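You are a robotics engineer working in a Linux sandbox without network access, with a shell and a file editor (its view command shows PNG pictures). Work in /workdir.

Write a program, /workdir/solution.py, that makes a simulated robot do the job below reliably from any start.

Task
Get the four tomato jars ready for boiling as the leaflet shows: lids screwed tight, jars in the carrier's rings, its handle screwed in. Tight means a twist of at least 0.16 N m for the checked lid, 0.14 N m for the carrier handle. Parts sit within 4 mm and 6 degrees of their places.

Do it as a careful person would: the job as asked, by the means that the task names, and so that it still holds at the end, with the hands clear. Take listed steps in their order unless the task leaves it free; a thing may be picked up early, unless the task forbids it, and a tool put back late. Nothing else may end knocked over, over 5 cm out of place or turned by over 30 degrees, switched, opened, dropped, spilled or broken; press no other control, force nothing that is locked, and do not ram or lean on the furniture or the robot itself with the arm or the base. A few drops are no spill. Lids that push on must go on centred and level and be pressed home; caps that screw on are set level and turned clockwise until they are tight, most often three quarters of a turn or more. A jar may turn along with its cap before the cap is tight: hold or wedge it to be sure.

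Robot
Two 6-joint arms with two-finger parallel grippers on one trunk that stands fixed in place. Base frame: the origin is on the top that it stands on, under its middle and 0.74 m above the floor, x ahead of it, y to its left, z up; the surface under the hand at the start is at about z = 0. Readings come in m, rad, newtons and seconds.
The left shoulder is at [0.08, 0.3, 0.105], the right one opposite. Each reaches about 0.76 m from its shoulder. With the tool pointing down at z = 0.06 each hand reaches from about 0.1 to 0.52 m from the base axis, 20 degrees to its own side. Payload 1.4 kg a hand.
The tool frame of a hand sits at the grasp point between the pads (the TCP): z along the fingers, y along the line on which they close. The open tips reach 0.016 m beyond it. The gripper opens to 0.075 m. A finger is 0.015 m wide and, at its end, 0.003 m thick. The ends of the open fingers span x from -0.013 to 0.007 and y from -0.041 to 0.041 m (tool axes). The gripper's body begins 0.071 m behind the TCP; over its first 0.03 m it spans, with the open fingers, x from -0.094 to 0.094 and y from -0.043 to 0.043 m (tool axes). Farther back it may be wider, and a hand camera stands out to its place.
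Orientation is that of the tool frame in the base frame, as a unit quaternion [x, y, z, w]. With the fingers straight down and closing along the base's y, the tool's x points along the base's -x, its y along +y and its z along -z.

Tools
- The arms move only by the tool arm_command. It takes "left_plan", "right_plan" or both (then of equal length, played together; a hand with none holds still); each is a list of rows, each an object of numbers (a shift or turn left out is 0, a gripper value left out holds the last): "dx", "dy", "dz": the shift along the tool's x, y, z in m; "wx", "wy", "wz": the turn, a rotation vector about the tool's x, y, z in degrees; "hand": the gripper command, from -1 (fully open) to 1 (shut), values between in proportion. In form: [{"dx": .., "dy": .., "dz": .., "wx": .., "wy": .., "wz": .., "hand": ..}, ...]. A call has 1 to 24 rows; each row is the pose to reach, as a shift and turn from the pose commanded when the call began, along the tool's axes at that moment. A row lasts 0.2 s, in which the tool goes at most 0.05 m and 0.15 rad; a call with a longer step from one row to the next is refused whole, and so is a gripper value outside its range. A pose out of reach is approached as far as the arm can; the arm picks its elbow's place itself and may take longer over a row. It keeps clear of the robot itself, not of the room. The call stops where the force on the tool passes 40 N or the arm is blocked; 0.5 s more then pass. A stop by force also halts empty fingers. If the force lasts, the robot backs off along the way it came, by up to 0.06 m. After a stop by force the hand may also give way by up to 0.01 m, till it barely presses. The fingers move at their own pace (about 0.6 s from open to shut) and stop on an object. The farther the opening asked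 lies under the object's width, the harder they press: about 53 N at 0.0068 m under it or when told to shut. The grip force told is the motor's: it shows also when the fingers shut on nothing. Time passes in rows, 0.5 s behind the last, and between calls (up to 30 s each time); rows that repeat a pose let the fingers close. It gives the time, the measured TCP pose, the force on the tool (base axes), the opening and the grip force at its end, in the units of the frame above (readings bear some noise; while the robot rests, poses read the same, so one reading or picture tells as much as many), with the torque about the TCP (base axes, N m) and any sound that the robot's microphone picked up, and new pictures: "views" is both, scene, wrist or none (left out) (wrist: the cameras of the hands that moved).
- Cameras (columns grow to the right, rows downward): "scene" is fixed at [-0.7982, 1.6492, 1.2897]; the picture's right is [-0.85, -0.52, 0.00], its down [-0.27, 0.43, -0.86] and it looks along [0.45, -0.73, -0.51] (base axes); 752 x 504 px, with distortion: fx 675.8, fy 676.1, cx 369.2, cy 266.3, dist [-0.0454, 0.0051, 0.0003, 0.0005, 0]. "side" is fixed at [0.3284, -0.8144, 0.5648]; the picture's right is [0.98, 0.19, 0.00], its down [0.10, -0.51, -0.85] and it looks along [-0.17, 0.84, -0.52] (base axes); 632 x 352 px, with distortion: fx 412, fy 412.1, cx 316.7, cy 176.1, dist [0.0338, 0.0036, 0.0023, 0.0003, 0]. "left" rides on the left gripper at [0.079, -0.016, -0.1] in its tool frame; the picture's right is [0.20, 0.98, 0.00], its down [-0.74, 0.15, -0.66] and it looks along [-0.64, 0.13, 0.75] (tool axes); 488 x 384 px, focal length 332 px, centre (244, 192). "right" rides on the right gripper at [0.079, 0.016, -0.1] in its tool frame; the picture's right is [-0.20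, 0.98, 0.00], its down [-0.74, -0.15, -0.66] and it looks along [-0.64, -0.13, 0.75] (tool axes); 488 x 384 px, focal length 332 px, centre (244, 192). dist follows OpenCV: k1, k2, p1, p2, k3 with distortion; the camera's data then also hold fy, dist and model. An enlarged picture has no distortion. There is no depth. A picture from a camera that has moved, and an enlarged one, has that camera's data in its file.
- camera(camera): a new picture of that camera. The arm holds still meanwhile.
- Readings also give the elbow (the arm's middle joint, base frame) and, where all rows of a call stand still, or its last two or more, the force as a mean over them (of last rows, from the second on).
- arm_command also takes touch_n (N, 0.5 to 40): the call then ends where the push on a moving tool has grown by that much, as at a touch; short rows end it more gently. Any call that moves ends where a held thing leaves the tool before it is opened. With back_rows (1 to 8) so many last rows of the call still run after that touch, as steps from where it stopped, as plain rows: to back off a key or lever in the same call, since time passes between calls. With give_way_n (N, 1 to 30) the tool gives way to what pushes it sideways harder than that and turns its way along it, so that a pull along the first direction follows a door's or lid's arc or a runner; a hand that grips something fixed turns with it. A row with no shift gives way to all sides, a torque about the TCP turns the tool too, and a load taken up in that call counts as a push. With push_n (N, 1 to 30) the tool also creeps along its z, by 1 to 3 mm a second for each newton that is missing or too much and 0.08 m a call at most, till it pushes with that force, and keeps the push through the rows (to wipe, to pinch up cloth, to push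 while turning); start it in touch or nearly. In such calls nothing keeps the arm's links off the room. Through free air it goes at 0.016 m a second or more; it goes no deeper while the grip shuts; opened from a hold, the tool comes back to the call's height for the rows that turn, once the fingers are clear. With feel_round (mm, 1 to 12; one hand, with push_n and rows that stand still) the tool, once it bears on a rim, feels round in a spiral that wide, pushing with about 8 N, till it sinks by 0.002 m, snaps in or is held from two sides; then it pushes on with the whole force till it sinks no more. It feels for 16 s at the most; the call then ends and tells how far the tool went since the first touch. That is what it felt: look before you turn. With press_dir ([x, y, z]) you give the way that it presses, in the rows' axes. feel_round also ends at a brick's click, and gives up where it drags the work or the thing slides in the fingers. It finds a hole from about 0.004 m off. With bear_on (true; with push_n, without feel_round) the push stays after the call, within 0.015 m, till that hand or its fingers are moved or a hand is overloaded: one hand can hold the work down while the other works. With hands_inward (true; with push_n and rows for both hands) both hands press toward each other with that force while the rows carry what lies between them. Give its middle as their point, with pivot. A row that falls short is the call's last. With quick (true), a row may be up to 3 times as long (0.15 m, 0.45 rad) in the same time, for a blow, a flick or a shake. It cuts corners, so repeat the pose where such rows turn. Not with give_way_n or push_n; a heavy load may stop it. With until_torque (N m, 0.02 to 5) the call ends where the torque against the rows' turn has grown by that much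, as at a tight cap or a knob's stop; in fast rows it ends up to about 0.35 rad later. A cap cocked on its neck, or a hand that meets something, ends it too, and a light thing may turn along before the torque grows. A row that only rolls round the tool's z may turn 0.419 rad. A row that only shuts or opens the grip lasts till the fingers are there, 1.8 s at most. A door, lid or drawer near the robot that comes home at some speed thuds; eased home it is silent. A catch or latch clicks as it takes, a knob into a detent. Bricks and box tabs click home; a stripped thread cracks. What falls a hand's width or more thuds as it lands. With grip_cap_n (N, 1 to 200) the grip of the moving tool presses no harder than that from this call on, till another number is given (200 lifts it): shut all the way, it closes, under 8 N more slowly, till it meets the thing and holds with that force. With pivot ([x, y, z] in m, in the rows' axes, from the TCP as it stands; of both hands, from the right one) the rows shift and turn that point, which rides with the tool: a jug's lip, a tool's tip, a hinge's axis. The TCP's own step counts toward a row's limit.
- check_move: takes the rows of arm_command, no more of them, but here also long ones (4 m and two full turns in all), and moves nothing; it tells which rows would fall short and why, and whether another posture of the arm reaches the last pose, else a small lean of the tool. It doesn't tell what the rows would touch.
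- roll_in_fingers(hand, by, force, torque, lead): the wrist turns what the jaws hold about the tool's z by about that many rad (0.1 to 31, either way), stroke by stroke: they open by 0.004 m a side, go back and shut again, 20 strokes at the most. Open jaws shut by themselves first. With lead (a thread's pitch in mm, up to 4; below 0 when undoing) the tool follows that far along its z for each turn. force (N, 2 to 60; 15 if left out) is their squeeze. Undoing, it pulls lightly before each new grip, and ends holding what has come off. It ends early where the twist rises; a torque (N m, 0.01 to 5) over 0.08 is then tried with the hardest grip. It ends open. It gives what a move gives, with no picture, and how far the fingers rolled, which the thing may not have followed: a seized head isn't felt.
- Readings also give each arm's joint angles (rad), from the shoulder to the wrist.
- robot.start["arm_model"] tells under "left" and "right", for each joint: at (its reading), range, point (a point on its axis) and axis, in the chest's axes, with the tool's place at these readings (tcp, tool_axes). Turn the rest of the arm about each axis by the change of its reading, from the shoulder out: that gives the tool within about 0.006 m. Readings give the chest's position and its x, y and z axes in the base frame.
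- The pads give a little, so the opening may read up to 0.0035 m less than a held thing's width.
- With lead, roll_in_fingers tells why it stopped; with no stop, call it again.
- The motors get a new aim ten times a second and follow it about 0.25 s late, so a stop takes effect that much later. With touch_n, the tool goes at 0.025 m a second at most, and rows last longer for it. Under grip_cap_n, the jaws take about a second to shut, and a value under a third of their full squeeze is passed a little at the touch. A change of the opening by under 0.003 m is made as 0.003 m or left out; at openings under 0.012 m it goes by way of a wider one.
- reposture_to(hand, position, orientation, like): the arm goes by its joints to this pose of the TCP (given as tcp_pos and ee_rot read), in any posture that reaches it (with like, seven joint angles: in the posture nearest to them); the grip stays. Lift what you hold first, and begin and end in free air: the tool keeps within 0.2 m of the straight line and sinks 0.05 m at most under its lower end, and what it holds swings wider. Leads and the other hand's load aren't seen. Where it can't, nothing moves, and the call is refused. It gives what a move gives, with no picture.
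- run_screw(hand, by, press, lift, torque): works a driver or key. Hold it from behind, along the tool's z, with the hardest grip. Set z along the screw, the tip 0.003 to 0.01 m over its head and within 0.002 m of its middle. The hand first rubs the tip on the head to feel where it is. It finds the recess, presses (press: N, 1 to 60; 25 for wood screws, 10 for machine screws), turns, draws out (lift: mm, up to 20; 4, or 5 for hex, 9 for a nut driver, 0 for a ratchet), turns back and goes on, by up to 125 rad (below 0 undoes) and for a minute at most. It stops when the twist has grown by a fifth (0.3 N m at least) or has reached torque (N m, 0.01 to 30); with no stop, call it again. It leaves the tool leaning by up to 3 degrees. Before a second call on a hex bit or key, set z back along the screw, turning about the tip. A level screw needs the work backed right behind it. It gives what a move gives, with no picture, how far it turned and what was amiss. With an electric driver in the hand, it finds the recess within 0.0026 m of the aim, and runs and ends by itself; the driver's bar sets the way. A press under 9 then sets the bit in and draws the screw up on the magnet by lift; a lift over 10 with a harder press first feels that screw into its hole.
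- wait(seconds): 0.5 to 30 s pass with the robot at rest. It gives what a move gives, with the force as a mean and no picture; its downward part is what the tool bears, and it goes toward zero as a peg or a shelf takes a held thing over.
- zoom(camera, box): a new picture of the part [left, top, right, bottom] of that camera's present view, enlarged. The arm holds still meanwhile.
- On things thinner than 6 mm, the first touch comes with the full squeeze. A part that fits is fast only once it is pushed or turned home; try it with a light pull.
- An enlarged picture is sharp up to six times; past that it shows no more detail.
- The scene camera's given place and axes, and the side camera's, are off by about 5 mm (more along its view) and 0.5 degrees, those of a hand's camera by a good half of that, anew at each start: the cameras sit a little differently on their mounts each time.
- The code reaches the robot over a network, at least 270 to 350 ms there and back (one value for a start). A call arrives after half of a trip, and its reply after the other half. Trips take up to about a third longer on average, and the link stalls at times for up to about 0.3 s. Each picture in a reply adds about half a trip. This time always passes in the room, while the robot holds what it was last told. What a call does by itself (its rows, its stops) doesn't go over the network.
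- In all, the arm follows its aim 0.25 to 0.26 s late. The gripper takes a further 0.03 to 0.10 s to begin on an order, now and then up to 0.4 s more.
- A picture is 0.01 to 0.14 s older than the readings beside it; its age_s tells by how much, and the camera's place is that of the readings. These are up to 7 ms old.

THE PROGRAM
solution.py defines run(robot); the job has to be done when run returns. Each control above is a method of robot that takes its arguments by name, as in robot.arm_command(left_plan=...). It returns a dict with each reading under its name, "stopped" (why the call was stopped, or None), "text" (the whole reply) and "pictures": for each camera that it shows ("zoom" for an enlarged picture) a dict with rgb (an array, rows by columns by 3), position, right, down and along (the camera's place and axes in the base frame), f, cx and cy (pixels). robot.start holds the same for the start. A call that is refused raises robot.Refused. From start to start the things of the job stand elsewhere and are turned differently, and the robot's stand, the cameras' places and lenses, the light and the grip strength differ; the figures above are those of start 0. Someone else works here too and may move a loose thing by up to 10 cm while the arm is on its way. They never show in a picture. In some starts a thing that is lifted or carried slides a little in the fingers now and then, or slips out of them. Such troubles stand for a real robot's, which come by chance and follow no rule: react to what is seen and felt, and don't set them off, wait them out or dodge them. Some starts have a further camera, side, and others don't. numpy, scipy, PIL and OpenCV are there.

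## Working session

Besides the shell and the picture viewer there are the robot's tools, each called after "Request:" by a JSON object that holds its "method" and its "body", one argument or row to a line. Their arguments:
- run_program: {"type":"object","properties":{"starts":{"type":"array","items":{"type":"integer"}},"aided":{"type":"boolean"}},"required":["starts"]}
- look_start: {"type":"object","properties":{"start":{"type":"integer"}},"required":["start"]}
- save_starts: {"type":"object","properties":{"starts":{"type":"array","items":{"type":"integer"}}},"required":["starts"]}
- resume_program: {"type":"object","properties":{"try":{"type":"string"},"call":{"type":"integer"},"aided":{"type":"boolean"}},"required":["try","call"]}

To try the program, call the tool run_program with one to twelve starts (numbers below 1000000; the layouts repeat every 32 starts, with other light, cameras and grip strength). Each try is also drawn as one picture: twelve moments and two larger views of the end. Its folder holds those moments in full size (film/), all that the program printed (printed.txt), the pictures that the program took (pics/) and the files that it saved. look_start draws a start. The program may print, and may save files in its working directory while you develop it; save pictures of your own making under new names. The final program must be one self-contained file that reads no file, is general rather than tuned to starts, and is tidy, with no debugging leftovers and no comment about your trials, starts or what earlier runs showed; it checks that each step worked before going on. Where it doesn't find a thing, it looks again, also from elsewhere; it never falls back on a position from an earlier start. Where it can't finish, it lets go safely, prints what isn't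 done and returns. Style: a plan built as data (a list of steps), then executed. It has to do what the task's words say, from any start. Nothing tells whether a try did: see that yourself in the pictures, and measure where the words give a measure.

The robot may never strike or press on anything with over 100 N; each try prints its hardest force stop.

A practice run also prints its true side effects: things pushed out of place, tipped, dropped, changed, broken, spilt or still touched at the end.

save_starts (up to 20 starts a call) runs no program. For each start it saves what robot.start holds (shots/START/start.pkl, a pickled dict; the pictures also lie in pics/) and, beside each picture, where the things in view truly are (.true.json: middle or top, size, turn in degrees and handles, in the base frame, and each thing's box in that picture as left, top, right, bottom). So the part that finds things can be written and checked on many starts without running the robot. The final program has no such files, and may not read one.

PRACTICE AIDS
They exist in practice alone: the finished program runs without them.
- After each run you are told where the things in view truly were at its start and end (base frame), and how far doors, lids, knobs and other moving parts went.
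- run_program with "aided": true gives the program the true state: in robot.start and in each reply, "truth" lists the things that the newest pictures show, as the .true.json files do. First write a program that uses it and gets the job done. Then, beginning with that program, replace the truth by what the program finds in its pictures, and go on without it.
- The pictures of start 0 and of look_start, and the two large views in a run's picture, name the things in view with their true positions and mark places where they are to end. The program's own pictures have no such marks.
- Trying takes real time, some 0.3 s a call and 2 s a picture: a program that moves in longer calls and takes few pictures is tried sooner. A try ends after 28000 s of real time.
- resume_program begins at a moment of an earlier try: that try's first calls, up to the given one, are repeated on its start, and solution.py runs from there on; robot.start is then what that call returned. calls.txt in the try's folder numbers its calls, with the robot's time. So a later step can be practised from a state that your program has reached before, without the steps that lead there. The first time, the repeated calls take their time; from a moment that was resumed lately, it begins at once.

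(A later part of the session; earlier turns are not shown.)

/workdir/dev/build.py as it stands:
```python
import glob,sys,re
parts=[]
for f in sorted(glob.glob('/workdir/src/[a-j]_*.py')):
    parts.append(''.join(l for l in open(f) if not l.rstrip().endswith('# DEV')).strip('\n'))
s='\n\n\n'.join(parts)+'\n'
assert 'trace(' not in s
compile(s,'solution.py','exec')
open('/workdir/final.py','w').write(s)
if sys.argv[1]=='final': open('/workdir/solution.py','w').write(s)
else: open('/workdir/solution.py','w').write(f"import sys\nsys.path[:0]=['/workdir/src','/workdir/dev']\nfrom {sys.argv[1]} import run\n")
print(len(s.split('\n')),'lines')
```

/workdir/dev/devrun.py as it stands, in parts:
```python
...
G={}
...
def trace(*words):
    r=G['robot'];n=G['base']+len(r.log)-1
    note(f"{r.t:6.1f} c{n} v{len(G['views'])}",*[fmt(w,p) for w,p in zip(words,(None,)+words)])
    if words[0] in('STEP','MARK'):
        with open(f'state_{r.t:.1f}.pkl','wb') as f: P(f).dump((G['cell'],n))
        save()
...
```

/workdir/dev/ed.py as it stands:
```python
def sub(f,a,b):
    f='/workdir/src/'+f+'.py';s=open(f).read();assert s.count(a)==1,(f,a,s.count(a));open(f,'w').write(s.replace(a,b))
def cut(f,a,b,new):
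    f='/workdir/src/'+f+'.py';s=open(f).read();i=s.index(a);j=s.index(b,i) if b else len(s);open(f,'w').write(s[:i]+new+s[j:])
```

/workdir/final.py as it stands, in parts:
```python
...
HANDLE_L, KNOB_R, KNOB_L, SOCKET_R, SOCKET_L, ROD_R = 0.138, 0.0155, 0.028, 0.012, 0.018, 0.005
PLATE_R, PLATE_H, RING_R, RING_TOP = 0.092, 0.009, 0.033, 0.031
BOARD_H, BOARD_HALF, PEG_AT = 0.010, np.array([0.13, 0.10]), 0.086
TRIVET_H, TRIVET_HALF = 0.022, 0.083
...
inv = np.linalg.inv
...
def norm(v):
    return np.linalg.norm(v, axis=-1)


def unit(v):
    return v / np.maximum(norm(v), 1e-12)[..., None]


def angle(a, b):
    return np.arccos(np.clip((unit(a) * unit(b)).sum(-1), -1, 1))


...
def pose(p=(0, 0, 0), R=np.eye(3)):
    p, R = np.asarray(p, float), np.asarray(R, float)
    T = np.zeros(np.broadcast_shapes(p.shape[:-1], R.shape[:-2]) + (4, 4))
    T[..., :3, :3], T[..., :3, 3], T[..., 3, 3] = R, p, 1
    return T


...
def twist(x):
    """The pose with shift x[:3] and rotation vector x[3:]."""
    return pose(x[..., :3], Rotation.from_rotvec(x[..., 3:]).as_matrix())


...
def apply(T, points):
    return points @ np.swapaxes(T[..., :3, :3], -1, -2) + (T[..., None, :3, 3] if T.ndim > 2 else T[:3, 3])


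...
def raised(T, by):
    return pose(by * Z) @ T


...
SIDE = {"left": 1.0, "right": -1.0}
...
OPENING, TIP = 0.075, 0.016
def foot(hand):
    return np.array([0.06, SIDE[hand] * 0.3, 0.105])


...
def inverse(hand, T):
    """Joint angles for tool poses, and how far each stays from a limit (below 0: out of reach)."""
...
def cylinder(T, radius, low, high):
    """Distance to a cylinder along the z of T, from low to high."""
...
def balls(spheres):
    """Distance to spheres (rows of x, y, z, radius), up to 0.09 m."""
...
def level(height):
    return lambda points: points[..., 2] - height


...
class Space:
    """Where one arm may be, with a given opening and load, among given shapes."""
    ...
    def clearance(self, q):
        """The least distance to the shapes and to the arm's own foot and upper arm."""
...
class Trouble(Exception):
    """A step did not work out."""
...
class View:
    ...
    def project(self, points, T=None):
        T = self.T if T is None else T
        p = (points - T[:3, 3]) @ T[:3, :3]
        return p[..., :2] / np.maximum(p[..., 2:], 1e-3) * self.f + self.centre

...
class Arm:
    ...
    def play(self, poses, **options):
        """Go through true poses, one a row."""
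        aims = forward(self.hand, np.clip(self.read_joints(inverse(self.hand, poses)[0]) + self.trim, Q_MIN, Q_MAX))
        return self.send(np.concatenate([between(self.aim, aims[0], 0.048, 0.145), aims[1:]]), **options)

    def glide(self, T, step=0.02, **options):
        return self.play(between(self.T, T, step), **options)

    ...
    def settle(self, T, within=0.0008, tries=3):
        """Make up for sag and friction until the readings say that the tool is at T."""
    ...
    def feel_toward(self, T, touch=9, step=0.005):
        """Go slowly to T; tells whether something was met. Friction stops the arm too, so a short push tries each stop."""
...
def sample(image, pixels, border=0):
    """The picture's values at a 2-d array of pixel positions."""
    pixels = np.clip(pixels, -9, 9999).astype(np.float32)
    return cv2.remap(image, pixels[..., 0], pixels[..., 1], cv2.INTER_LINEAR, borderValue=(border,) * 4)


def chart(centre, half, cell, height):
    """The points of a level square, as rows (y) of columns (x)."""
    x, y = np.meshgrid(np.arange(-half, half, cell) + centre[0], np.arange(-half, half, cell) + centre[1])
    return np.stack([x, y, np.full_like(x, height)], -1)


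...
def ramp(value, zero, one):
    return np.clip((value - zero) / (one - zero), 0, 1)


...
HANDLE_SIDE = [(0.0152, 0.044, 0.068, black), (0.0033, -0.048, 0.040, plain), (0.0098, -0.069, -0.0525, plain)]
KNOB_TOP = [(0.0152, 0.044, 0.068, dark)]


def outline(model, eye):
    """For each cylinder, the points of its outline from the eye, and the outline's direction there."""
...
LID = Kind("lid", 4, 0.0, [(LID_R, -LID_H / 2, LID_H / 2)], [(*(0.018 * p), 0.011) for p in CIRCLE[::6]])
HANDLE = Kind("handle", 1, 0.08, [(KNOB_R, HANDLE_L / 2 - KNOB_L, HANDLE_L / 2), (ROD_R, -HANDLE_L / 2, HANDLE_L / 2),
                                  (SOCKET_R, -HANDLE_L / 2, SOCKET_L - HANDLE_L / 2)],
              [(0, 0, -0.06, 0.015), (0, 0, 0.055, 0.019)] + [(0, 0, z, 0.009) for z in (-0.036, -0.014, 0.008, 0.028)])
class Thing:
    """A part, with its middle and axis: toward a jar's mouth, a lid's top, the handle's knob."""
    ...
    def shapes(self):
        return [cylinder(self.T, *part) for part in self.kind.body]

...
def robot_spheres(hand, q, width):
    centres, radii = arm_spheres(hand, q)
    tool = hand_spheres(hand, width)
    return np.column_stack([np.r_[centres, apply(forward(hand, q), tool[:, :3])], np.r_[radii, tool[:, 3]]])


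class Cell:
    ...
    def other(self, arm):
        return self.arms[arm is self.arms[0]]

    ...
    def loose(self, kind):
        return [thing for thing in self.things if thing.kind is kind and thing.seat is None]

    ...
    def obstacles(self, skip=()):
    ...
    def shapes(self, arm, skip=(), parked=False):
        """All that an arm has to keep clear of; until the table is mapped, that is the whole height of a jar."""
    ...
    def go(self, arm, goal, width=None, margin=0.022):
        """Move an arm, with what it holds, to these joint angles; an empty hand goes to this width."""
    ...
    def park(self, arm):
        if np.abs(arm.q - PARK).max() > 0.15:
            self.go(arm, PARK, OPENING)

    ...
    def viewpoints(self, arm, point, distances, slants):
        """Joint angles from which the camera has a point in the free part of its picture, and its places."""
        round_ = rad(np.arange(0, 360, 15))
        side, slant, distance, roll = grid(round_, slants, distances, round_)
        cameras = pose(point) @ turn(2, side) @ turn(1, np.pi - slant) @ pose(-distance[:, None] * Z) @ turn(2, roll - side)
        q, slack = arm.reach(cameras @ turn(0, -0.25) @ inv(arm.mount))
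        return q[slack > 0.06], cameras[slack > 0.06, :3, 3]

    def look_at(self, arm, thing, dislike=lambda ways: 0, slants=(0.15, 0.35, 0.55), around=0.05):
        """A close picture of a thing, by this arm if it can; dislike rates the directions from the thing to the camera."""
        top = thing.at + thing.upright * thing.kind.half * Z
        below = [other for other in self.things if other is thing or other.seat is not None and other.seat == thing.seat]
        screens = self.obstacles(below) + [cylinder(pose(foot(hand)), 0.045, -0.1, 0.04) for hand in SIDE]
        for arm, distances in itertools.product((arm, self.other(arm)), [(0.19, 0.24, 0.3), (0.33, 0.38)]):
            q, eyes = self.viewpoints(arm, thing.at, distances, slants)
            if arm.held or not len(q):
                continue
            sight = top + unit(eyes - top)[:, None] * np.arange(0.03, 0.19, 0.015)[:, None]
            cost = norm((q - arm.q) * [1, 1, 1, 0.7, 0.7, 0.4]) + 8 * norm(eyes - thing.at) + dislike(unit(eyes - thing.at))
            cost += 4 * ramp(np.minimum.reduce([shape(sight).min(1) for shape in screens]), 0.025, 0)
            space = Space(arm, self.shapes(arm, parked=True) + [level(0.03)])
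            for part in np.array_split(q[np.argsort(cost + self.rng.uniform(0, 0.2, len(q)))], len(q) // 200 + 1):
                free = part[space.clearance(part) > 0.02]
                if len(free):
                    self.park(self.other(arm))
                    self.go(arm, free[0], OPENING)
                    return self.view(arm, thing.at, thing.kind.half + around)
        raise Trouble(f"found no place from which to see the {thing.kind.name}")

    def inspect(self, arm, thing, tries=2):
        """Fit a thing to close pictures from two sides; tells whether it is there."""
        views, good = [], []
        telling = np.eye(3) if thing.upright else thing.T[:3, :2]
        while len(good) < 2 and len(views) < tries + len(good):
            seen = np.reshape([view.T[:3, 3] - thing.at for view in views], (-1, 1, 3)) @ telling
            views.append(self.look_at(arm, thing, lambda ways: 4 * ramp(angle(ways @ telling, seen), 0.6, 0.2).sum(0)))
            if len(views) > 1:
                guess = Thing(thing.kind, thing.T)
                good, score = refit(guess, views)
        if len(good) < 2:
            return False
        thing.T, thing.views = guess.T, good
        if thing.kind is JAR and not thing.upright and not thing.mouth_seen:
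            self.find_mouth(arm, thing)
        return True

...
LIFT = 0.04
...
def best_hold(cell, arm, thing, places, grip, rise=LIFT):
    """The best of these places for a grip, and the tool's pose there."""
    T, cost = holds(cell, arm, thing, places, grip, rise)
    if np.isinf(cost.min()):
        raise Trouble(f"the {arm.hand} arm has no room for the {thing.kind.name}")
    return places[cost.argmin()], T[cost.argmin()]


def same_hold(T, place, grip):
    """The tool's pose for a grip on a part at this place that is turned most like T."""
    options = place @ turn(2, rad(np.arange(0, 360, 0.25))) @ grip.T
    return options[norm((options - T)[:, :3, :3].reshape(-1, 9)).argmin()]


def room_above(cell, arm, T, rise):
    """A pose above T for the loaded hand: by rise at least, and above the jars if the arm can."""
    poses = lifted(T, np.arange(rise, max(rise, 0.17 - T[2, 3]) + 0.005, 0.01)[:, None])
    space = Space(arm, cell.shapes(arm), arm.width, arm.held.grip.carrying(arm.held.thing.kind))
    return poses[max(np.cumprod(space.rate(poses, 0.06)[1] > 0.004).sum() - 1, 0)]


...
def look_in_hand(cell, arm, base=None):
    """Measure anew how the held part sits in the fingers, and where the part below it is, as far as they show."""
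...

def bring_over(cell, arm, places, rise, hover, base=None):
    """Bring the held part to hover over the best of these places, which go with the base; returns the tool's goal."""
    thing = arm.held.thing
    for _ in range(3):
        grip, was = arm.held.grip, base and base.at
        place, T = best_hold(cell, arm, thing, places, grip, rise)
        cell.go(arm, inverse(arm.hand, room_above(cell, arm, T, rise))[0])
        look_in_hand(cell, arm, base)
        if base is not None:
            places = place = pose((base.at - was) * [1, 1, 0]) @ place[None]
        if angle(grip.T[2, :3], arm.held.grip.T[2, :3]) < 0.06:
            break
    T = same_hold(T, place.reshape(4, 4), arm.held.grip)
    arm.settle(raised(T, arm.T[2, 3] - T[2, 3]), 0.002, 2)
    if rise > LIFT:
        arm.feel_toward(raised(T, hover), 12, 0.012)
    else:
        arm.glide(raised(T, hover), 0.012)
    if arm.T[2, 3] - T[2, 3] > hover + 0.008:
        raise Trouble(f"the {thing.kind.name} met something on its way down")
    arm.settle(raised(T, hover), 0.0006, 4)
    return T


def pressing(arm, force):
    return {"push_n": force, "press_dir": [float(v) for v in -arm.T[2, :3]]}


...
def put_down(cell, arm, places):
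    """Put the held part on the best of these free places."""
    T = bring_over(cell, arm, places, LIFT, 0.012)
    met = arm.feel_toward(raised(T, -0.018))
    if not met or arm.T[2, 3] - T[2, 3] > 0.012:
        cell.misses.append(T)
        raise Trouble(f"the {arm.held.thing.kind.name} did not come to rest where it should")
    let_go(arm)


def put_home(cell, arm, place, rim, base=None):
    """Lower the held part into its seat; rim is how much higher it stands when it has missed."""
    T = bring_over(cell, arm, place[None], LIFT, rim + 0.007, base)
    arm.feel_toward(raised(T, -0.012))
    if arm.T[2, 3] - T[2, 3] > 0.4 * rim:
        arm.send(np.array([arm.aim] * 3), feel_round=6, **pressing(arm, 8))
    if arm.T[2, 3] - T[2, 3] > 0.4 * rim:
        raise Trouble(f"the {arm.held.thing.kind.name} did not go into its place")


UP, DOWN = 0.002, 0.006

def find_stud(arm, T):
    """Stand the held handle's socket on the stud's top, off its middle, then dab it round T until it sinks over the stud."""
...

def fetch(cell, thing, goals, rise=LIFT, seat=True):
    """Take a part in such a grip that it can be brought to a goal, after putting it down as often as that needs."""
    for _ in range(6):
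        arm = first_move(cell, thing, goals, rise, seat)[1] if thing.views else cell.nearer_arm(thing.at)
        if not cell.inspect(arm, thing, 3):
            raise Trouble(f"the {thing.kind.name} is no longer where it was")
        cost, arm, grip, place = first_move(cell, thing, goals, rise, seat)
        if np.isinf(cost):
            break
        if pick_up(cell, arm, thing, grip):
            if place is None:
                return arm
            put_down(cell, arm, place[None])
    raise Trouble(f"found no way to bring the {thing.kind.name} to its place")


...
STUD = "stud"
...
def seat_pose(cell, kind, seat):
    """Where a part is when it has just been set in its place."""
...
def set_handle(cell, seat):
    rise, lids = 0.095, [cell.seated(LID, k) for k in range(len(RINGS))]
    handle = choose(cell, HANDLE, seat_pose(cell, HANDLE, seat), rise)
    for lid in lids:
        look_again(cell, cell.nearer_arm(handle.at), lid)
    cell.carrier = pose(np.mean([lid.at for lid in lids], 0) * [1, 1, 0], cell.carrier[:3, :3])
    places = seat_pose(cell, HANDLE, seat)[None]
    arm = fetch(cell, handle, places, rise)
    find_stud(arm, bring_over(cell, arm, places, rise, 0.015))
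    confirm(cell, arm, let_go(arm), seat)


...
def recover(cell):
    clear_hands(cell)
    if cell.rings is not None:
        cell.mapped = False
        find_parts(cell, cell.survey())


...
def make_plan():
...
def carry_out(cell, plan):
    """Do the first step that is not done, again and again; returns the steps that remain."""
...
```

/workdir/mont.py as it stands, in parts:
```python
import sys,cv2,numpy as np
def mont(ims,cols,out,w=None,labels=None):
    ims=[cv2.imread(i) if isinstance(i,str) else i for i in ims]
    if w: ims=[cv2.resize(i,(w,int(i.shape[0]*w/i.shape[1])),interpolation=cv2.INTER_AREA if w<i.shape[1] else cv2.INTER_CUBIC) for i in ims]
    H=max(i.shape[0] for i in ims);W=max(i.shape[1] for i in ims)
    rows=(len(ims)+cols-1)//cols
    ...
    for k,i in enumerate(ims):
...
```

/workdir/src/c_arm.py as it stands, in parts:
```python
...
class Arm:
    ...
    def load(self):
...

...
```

```bash
cd /workdir && cat > dev/ht2.py <<'EOF'
import pickle,sys,re,numpy as np
run=f"/workdir/runs/{sys.argv[1].replace('_','_start')}";L=pickle.load(open(run+"/log.pkl",'rb'))
R=[l for l in open(run+'/notes.txt') if ' rub ' in l]
print([l[20:120] for l in open(run+'/notes.txt') if ' plan handle' in l or ' closed' in l][-2:])
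for l in eval('R[%s]'%sys.argv[2]):
    n=int(l.split()[1][1:]);e=L[n];T=e['truth'];h=[x for x in T if x['name']=='carrier handle'][0];c=[x for x in T if x['name']=='jar carrier'][0];a='left' if 'left_plan' in e['args'] else 'right'
    v=[' '.join(x.split()) for x in re.findall(r'\[([^\]]*)\]',l)[:3]]
    print(n,v[0],'|',v[2],'|',*((np.array(h['centre'])-[*c['centre'][:2],0])*1e3).round().astype(int),'t%d'%h['tilt'],'F',*np.round(e[a+'_force']).astype(int),'g%.0f'%e[a+'_grip_force'])
EOF
python3 dev/ht2.py 024_5 :15; python3 dev/ht2.py 024_26 :27:2;  python3 dev/ht2.py 024_22 :60:4; python3 dev/ht2.py 024_29 :18:2
```

```text
['handle[ 451 -126   19] t84 h-127 err[ 1.6 -0.7 -1. ] tt83 ty-40 0.69 right 7 None\n', 'ed r[ 412.7 -173.8   27.1] F[ 1.9 -0.1  2.4] M0.05 w30.7 g53\n']
113 -0.7 -5. | -0.2 -6.6 7.9 | 0 -6 93 t1 F 0 8 -1 g53
114 -0.7 -5. | 2.6 -6.1 5.3 | 0 -6 91 t1 F -1 7 3 g54
115 -0.7 -5. | 2.9 -6.5 5. | 0 -7 91 t0 F 1 5 3 g53
116 0. 0. | 1.8 -0.8 4.7 | -1 -1 91 t0 F 0 3 3 g53
117 -0.8 -0.2 | -0.7 -0.4 4.7 | -3 0 91 t1 F -1 4 4 g53
118 -0. -1.2 | 2.3 -1.3 5.3 | -4 -1 91 t1 F 0 7 2 g53
119 1.3 -0.8 | 0.9 0.1 5. | -5 1 91 t2 F 0 3 3 g53
120 1.6 0.6 | 2. 0.7 5. | -5 1 91 t3 F 0 3 3 g53
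121 0.8 1.7 | 0.9 1.7 5. | -5 2 92 t3 F 0 0 3 g53
122 -0.6 2. | -0.4 1.7 5.3 | -6 2 92 t3 F 1 3 2 g52
123 -1.8 1.4 | -1. 1.6 5.4 | -8 2 92 t4 F 2 3 3 g53
124 -2.4 0.1 | -2.2 -0.5 2.4 | -9 1 89 t4 F 0 4 3 g53
125 -2.2 -0.5 | -3.6 -0.9 -1.2 | -9 0 84 t4 F 1 6 0 g54
126 -3.6 -0.9 | -3.3 -1.8 -3.2 | -10 -1 83 t4 F 0 4 2 g53
127 -3.3 -1.8 | -2.2 -1.9 -3.2 | -10 -1 83 t4 F -1 4 3 g52
['handle[ 417 -212   18] t85 h-163 err[ 0.8  3.2 -1.9] tt83 ty-61 0.67 right 7 None\n', 'ed r[ 357.3 -231.7   29. ] F[ 0.2 -0.3  0. ] M0.00 w30.7 g53\n']
111 -0. -5. | -1.2 -5.7 8.6 | 0 -4 94 t2 F 0 -1 1 g53
113 -0. -5. | 2.8 -5.3 5.3 | 1 -4 91 t2 F -2 1 4 g53
115 -0.8 -0.2 | 1.6 -0.5 5.3 | -1 1 91 t2 F -2 1 4 g53
117 1.3 -0.8 | 2.1 -0.8 5.5 | -2 1 91 t1 F -2 2 4 g53
119 0.8 1.7 | 0.9 1.3 5.4 | -3 2 91 t1 F -1 1 3 g53
121 -1.8 1.4 | 0.2 0.3 5.3 | -4 1 91 t1 F -1 1 3 g52
123 -2.2 -1.3 | -2. -0.5 5.5 | -6 0 91 t2 F 0 0 3 g52
125 0. -2.9 | 1.5 -2.1 6. | -6 -1 91 t3 F -2 5 2 g52
127 2.6 -1.8 | 2.8 -0.9 5.6 | -4 0 92 t4 F -1 0 3 g53
129 3.2 0.9 | 3.5 0.8 5.6 | -4 1 92 t4 F 0 -1 4 g53
131 1.6 3.2 | 2.4 1.1 6. | -4 2 92 t4 F -1 2 4 g53
133 -1.2 3.6 | -0.2 2.7 5.7 | -7 3 92 t4 F 0 0 3 g53
135 -2.8 2.8 | -2.2 2.1 -0. | -9 3 86 t5 F 1 0 1 g53
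137 -2.9 2.5 | -3. 2.4 -6.5 | -9 3 79 t5 F 0 1 0 g53
[' handle[ 382 -257   25] t88 h-178 err[0.2 1.7 0.7] tt88 ty1 0.53 right 7 None\n', 'ed r[ 320.3 -259.9   28.7] F[0.8 0.8 0. ] M0.03 w30.6 g57\n']
117 -0. -5. | 1.5 -5.6 11. | 0 -4 95 t1 F 0 -3 -1 g57
121 -0.8 -0.2 | 0.5 -0.2 6.8 | -2 1 91 t1 F 0 1 1 g58
125 0.8 1.7 | 1.8 1.8 6.6 | -2 4 91 t1 F -1 -1 2 g57
129 -2.2 -1.3 | -2.6 -1.7 6.6 | -6 -1 91 t0 F 0 1 4 g58
133 2.6 -1.8 | 3.2 0.5 6.5 | -2 2 91 t1 F -1 0 4 g57
137 1.6 3.2 | 2.9 3.4 6.8 | -2 4 91 t2 F -1 0 2 g57
141 -3.5 1.9 | -3.2 1.6 7. | -8 2 91 t2 F 0 1 2 g58
145 -2.8 -3.3 | -3. -1.9 6.7 | -8 -1 91 t2 F 0 0 3 g58
149 2.6 -3.9 | 1.9 -3.4 6.6 | -5 -2 91 t3 F -1 0 2 g57
153 4.9 1. | 4.6 0.9 6.8 | -2 2 91 t3 F 0 0 2 g57
157 1.3 5.1 | 0.8 5.5 7. | -5 6 92 t4 F 1 0 1 g57
161 -4. 3.8 | -4.2 3.1 6.3 | -9 4 91 t3 F 0 1 4 g57
165 -5.6 -1.5 | -5.9 -1.4 5.6 | -11 -1 90 t4 F -1 -1 0 g57
169 -6.8 -3.2 | -6. -3. 3.4 | -11 -2 88 t4 F 0 0 1 g58
173 -3.7 -3.9 | -3.5 -3.3 1.4 | -10 -2 86 t4 F -1 0 0 g57
[' handle[ 435 -219   21] t94 h-118 err[-0.1 -0.4  1.6] tt93 ty-35 0.53 right 7 None\n', 'ed r[ 404.9 -274.9   19.8] F[-2.8  0.8  0. ] M0.02 w30.4 g49\n']
119 4. 3. | 3.2 3.5 10.7 | 1 4 95 t2 F 0 0 1 g50
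121 4. 3. | 1.9 4. 6.6 | 0 4 91 t2 F 4 0 3 g50
123 0. 0. | -0.3 1.2 6.5 | -1 1 91 t1 F 3 1 4 g49
125 -0. -1.2 | -0.9 -1.8 6.3 | -3 -2 91 t1 F 0 1 3 g50
127 1.6 0.6 | 1.1 1.8 6.3 | 1 -1 91 t1 F 0 0 2 g50
129 -0.6 2. | -0.5 3. 6.5 | 2 -2 91 t3 F 4 1 4 g49
131 -2.4 0.1 | -2.5 1.2 6.6 | 0 -4 92 t4 F 4 2 3 g50
133 -1.3 -2.4 | 0.7 -4.8 2.3 | 1 -9 87 t5 F 0 1 2 g49
135 0.9 -6.3 | 1. -6.9 -4.1 | 1 -10 81 t5 F 0 1 1 g49
```

```bash
cd /workdir && python3 dev/dv.py 4 023_17:210-214 023_20:191-195 023_8:308-312
```

```text
(no output)
```

View /workdir/v/a.png

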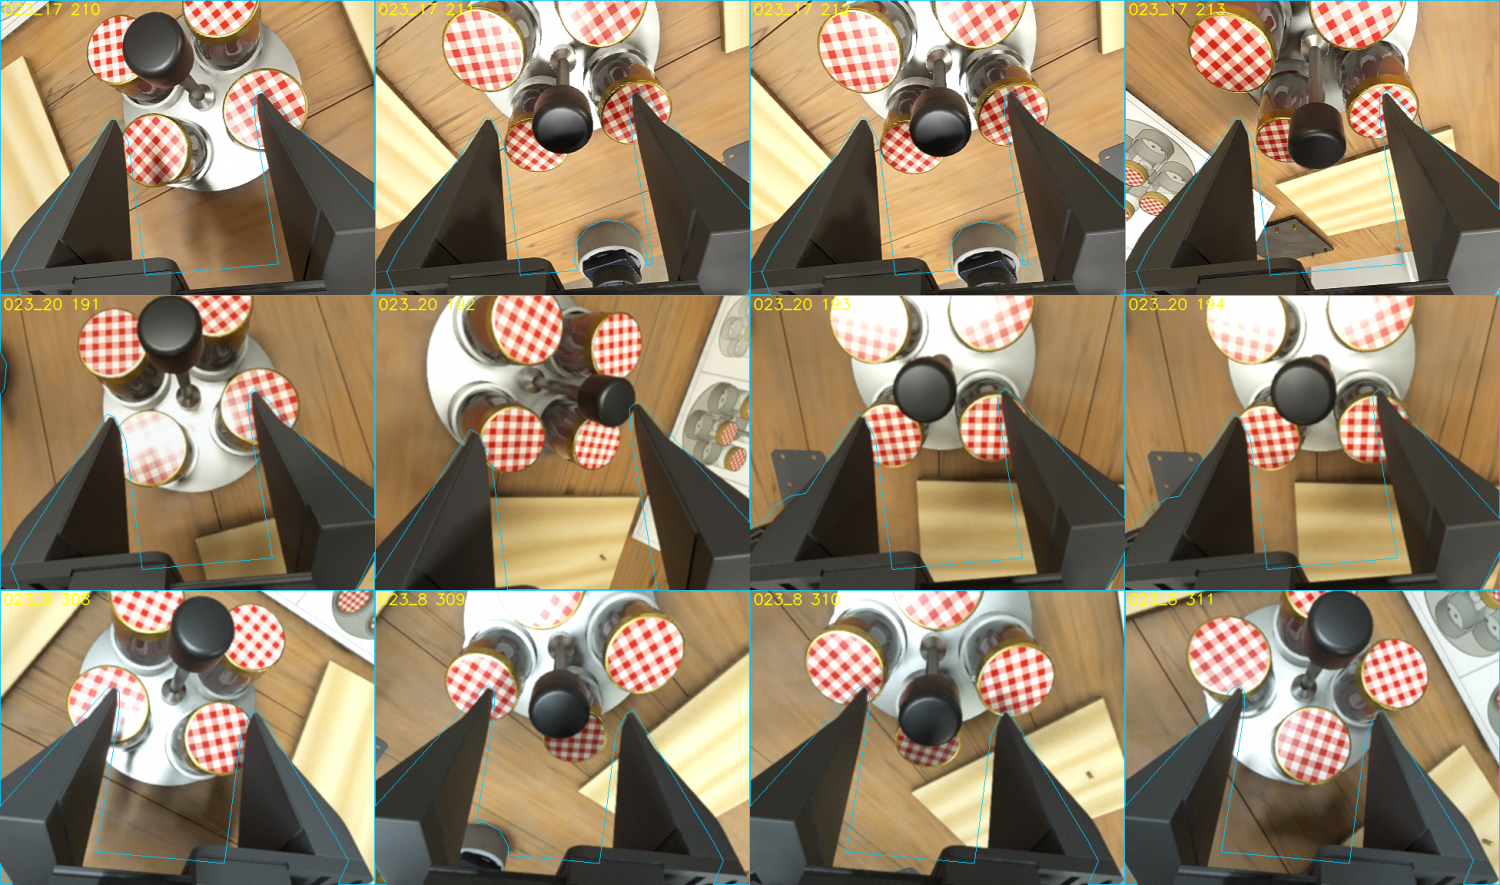

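```bash
cd /workdir/dev && python3 - <<'EOF'
from ed import *
sub('a_geom','BOARD_H, BOARD_HALF','STUD_R, STUD_TOP, THREAD_TOP = 0.003, 0.023, 0.015\nBOARD_H, BOARD_HALF')
sub('e_see','KNOB_TOP = [(0.0152, 0.044, 0.068, dark)]\n','''KNOB_TOP = [(0.0152, 0.044, 0.068, dark)]
STUD_END = [(STUD_R, PLATE_H - STUD_TOP, 0, None), (STUD_R, 0, 0, None)]
SOCKET_END = [(SOCKET_R, 0, SOCKET_L, None), (SOCKET_R, SOCKET_L, SOCKET_L, None), (ROD_R, SOCKET_L, SOCKET_L + 0.03, None)]
''')
open('/workdir/src/e_see.py','a').write('''

def match_edges(view, model, near, reach, before=None):
    """Where, level with a near place, an upright model lies best on a picture's edges, and how well (up to 1).

    Edges that an earlier picture from the same place shows too do not count."""
    scale = view.f / norm(view.T[:3, 3] - near)

    def slopes(view):
        light = cv2.GaussianBlur(np.log(view.rgb.astype(np.float32).mean(-1) + 40), (0, 0), 0.0002 * scale)
        return np.dstack(np.gradient(light)[::-1]) * np.float32(0.001 * scale)
    slope = slopes(view)
    if before is not None:
        slope *= np.minimum(norm(slope - slopes(before)) / (norm(slope) + 1e-3), 1)[..., None]
    for step in (reach / 40, 0.00003):
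        parts = [part for body in model for part in outline([body], view.T[:3, 3] - near)]
        points, along = (np.vstack(rows) for rows in zip(*parts))
        ways = unit(view.project(near + points + 1e-4 * along) - view.project(near + points))
        places = chart(near, 40 * step, step, near[2]).reshape(-1, 3)
        there = sample(slope, view.project(places[:, None] + points))
        strength = np.abs((there * ways[:, ::-1] * [1, -1]).sum(-1)) - np.abs((there * ways).sum(-1))
        score = (strength / (norm(there) + 0.15)).mean(1)
        near = places[score.argmax()]
    return near, score.max()
''')
cut('g_cell','    def look_at(','    def inspect','''    def vantage(self, arm, point, top, distances, slants, shapes, screens, dislike=lambda ways: 0):
        """Joint angles, clear of the shapes, from which to see a point, with no screen before its top; or None."""
        q, eyes = self.viewpoints(arm, point, distances, slants)
        if arm.held or not len(q):
            return None
        sight = top + unit(eyes - top)[:, None] * np.arange(0.03, min(distances), 0.015)[:, None]
        cost = norm((q - arm.q) * [1, 1, 1, 0.7, 0.7, 0.4]) + 8 * norm(eyes - point) + dislike(unit(eyes - point))
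        cost += 10 * ramp(np.minimum.reduce([shape(sight).min(1) for shape in screens]), 0.025, 0) ** 2
        space = Space(arm, shapes + [level(0.03)])
        for part in np.array_split(q[np.argsort(cost + self.rng.uniform(0, 0.2, len(q)))], len(q) // 200 + 1):
            free = part[space.clearance(part) > 0.02]
            if len(free):
                return free[0]
        return None

    def look_at(self, arm, thing, dislike=lambda ways: 0, slants=(0.15, 0.35, 0.55), around=0.05):
        """A close picture of a thing, by this arm if it can; dislike rates the directions from the thing to the camera."""
        top = thing.at + thing.upright * thing.kind.half * Z
        below = [other for other in self.things if other is thing or other.seat is not None and other.seat == thing.seat]
        screens = self.obstacles(below) + [cylinder(pose(foot(hand)), 0.045, -0.1, 0.04) for hand in SIDE]
        for arm, distances in itertools.product((arm, self.other(arm)), [(0.19, 0.24, 0.3), (0.33, 0.38)]):
            q = self.vantage(arm, thing.at, top, distances, slants, self.shapes(arm, parked=True), screens, dislike)
            if q is not None:
                self.park(self.other(arm))
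                self.go(arm, q, OPENING)
                return self.view(arm, thing.at, thing.kind.half + around)
        raise Trouble(f"found no place from which to see the {thing.kind.name}")

''')
cut('i_skill','def bring_over','def pressing','''def bring_over(cell, arm, places, rise=LIFT, base=None):
    """Bring the held part high over the best of these places, which go with the base; returns the tool's goal."""
    thing = arm.held.thing
    for _ in range(3):
        grip, was = arm.held.grip, base and base.at
        place, T = best_hold(cell, arm, thing, places, grip, rise)
        cell.go(arm, inverse(arm.hand, room_above(cell, arm, T, rise))[0])
        look_in_hand(cell, arm, base)
        if base is not None:
            places = place = pose((base.at - was) * [1, 1, 0]) @ place[None]
        if angle(grip.T[2, :3], arm.held.grip.T[2, :3]) < 0.06:
            break
    T = same_hold(T, place.reshape(4, 4), arm.held.grip)
    arm.settle(raised(T, arm.T[2, 3] - T[2, 3]), 0.002, 2)
    return T


def hover(arm, T, height):
    if arm.glide(raised(T, height), 0.012):
        raise Trouble(f"the {arm.held.thing.kind.name} was stopped on its way down")
    arm.settle(raised(T, height), 0.0006, 4)
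    trace("hover", arm, raised(T, height))  # DEV


''')
sub('i_skill','''    T = bring_over(cell, arm, places, LIFT, 0.012)
''','''    T = bring_over(cell, arm, places)
    hover(arm, T, 0.012)
''')
sub('i_skill','''    T = bring_over(cell, arm, place[None], LIFT, rim + 0.007, base)
''','''    T = bring_over(cell, arm, place[None], base=base)
    hover(arm, T, rim + 0.007)
''')
cut('i_skill','UP, DOWN =','def fetch','''def watch_stud(cell, holder, T):
    """Bring the free arm to where it sees the stud while the holder goes down to T; returns its view and the stud's top."""
    arm, near = cell.other(holder), apply(cell.carrier, STUD_TOP * Z)
    low = [balls(robot_spheres(holder.hand, inverse(holder.hand, raised(T, by))[0], holder.width)) for by in (0, 0.05, 0.1)]
    tried = np.zeros((0, 1, 3))
    for _ in range(3):
        q = cell.vantage(arm, near, near, (0.27, 0.31, 0.35, 0.4), (0.28, 0.35, 0.43), cell.shapes(arm) + low + holder.held.thing.shapes(),
                         cell.obstacles([holder.held.thing]) + low, lambda ways: 4 * ramp(angle(ways, tried), 0.3, 0.1).sum(0))
        if q is None:
            break
        cell.go(arm, q, OPENING)
        view = cell.view(arm, near + 0.01 * Z, 0.035)
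        stud, score = match_edges(view, STUD_END, near, 0.008)
        trace("stud", (stud, stud - near, view.T[:3, 3] - near), round(float(score), 2))  # DEV
        if score > 0.15:
            return view, stud
        tried = np.r_[tried, [[view.T[:3, 3] - near]]]
    raise Trouble("did not get to see the stud")


def set_on_stud(cell, arm, T):
    """Lower the held handle to T under the other arm's eye. Where its socket lands on top of the stud, aim better."""
    watcher, knob = cell.other(arm), apply(T @ inv(arm.held.grip.T), arm.held.grip.height * Z)
    empty, stud = watch_stud(cell, arm, T)

    def miss(height):
        """How far the socket is seen beside the stud's axis, if its end is that much over the stud's top."""
        view = cell.view(watcher, apply(cell.carrier, (STUD_TOP + 0.01) * Z), 0.035)
        socket, score = match_edges(view, SOCKET_END, stud + height * Z, 0.018, empty)
        trace("socket", round(height * 1e3), (socket - stud) * 1e3, round(float(score), 2))  # DEV
        if score < 0.05:
            raise Trouble("lost sight of the handle's socket")
        return (socket - stud) * [1, 1, 0]

    def swung(T, off):
        """The handle can only swing about its knob in the fingers, so that is how it is steered."""
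        return pose(knob) @ twist(np.r_[0, 0, 0, np.cross(Z, off) / (knob[2] - THREAD_TOP)]) @ pose(-knob) @ T

    def sink(height):
        """Press lightly down from this height over T, as far as the handle goes."""
        while True:
            arm.play(raised(T, height - np.array([[0.002], [0.006]])))
            was, height = height, arm.T[2, 3] - T[2, 3]
            trace("rub", 0, np.zeros(2), np.zeros(2), (arm.T - T)[:3, 3] * 1e3, arm.held.thing)  # DEV
            if height > was - 0.0008 or height < -0.01:
                return height

    if arm.feel_toward(raised(T, 0.018), 12, 0.012):
        raise Trouble("the handle met something on its way down")
    hover(arm, T, 0.016)
    T, top = swung(T, miss(0.008)), 0.008
    eye = empty.T[:3, 3] - stud
    sunk = (STUD_TOP - THREAD_TOP) * eye * [1, 1, 0] / eye[2]
    for _ in range(20):
        arm.play(raised(T, top + np.array([[0.004], [0.01], [0.01], [0.006], [0.003]])))
        height = sink(top + 0.002)
        off = miss(0)
        if norm(off - sunk) < 0.001 and height < top - 0.004:
            return cell.park(watcher)
        T, top = swung(T, 0.7 * off), max(height, top)
    raise Trouble("the handle did not find its stud")


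''')
sub('j_main','find_stud(arm, bring_over(cell, arm, places, rise, 0.015))','set_on_stud(cell, arm, bring_over(cell, arm, places, rise))')
EOF
cat > x6.py <<'EOF'
from devrun import *
@runner
def run(cell):
    r=G['robot'];rise=.095
    if not any(a.held for a in cell.arms):
        carry_out(cell,make_plan()[:5]);places=seat_pose(cell,HANDLE,STUD)[None]
        trace('MARK')
        for i in range(3):
            try: arm=fetch(cell,cell.loose(HANDLE)[0],places,rise);break
            except Trouble as t: print(t);recover(cell)
        for k in range(4): cell.things.append(Thing(LID,seat_pose(cell,LID,k)));cell.things[-1].seat=k
        cell.TT=bring_over(cell,arm,places,rise);trace('MARK')
    arm=[a for a in cell.arms if a.held][0]
    set_on_stud(cell,arm,cell.TT);print('seated')
EOF
python3 build.py x6; python3 -m pyflakes ../final.py 2>&1 | head; grep -n "def raised" -A2 ../src/a_geom.py
```

```text
2075 lines
python3.13: No module named pyflakes
92:def raised(T, by):
93-    return pose(by * Z) @ T
94-
```

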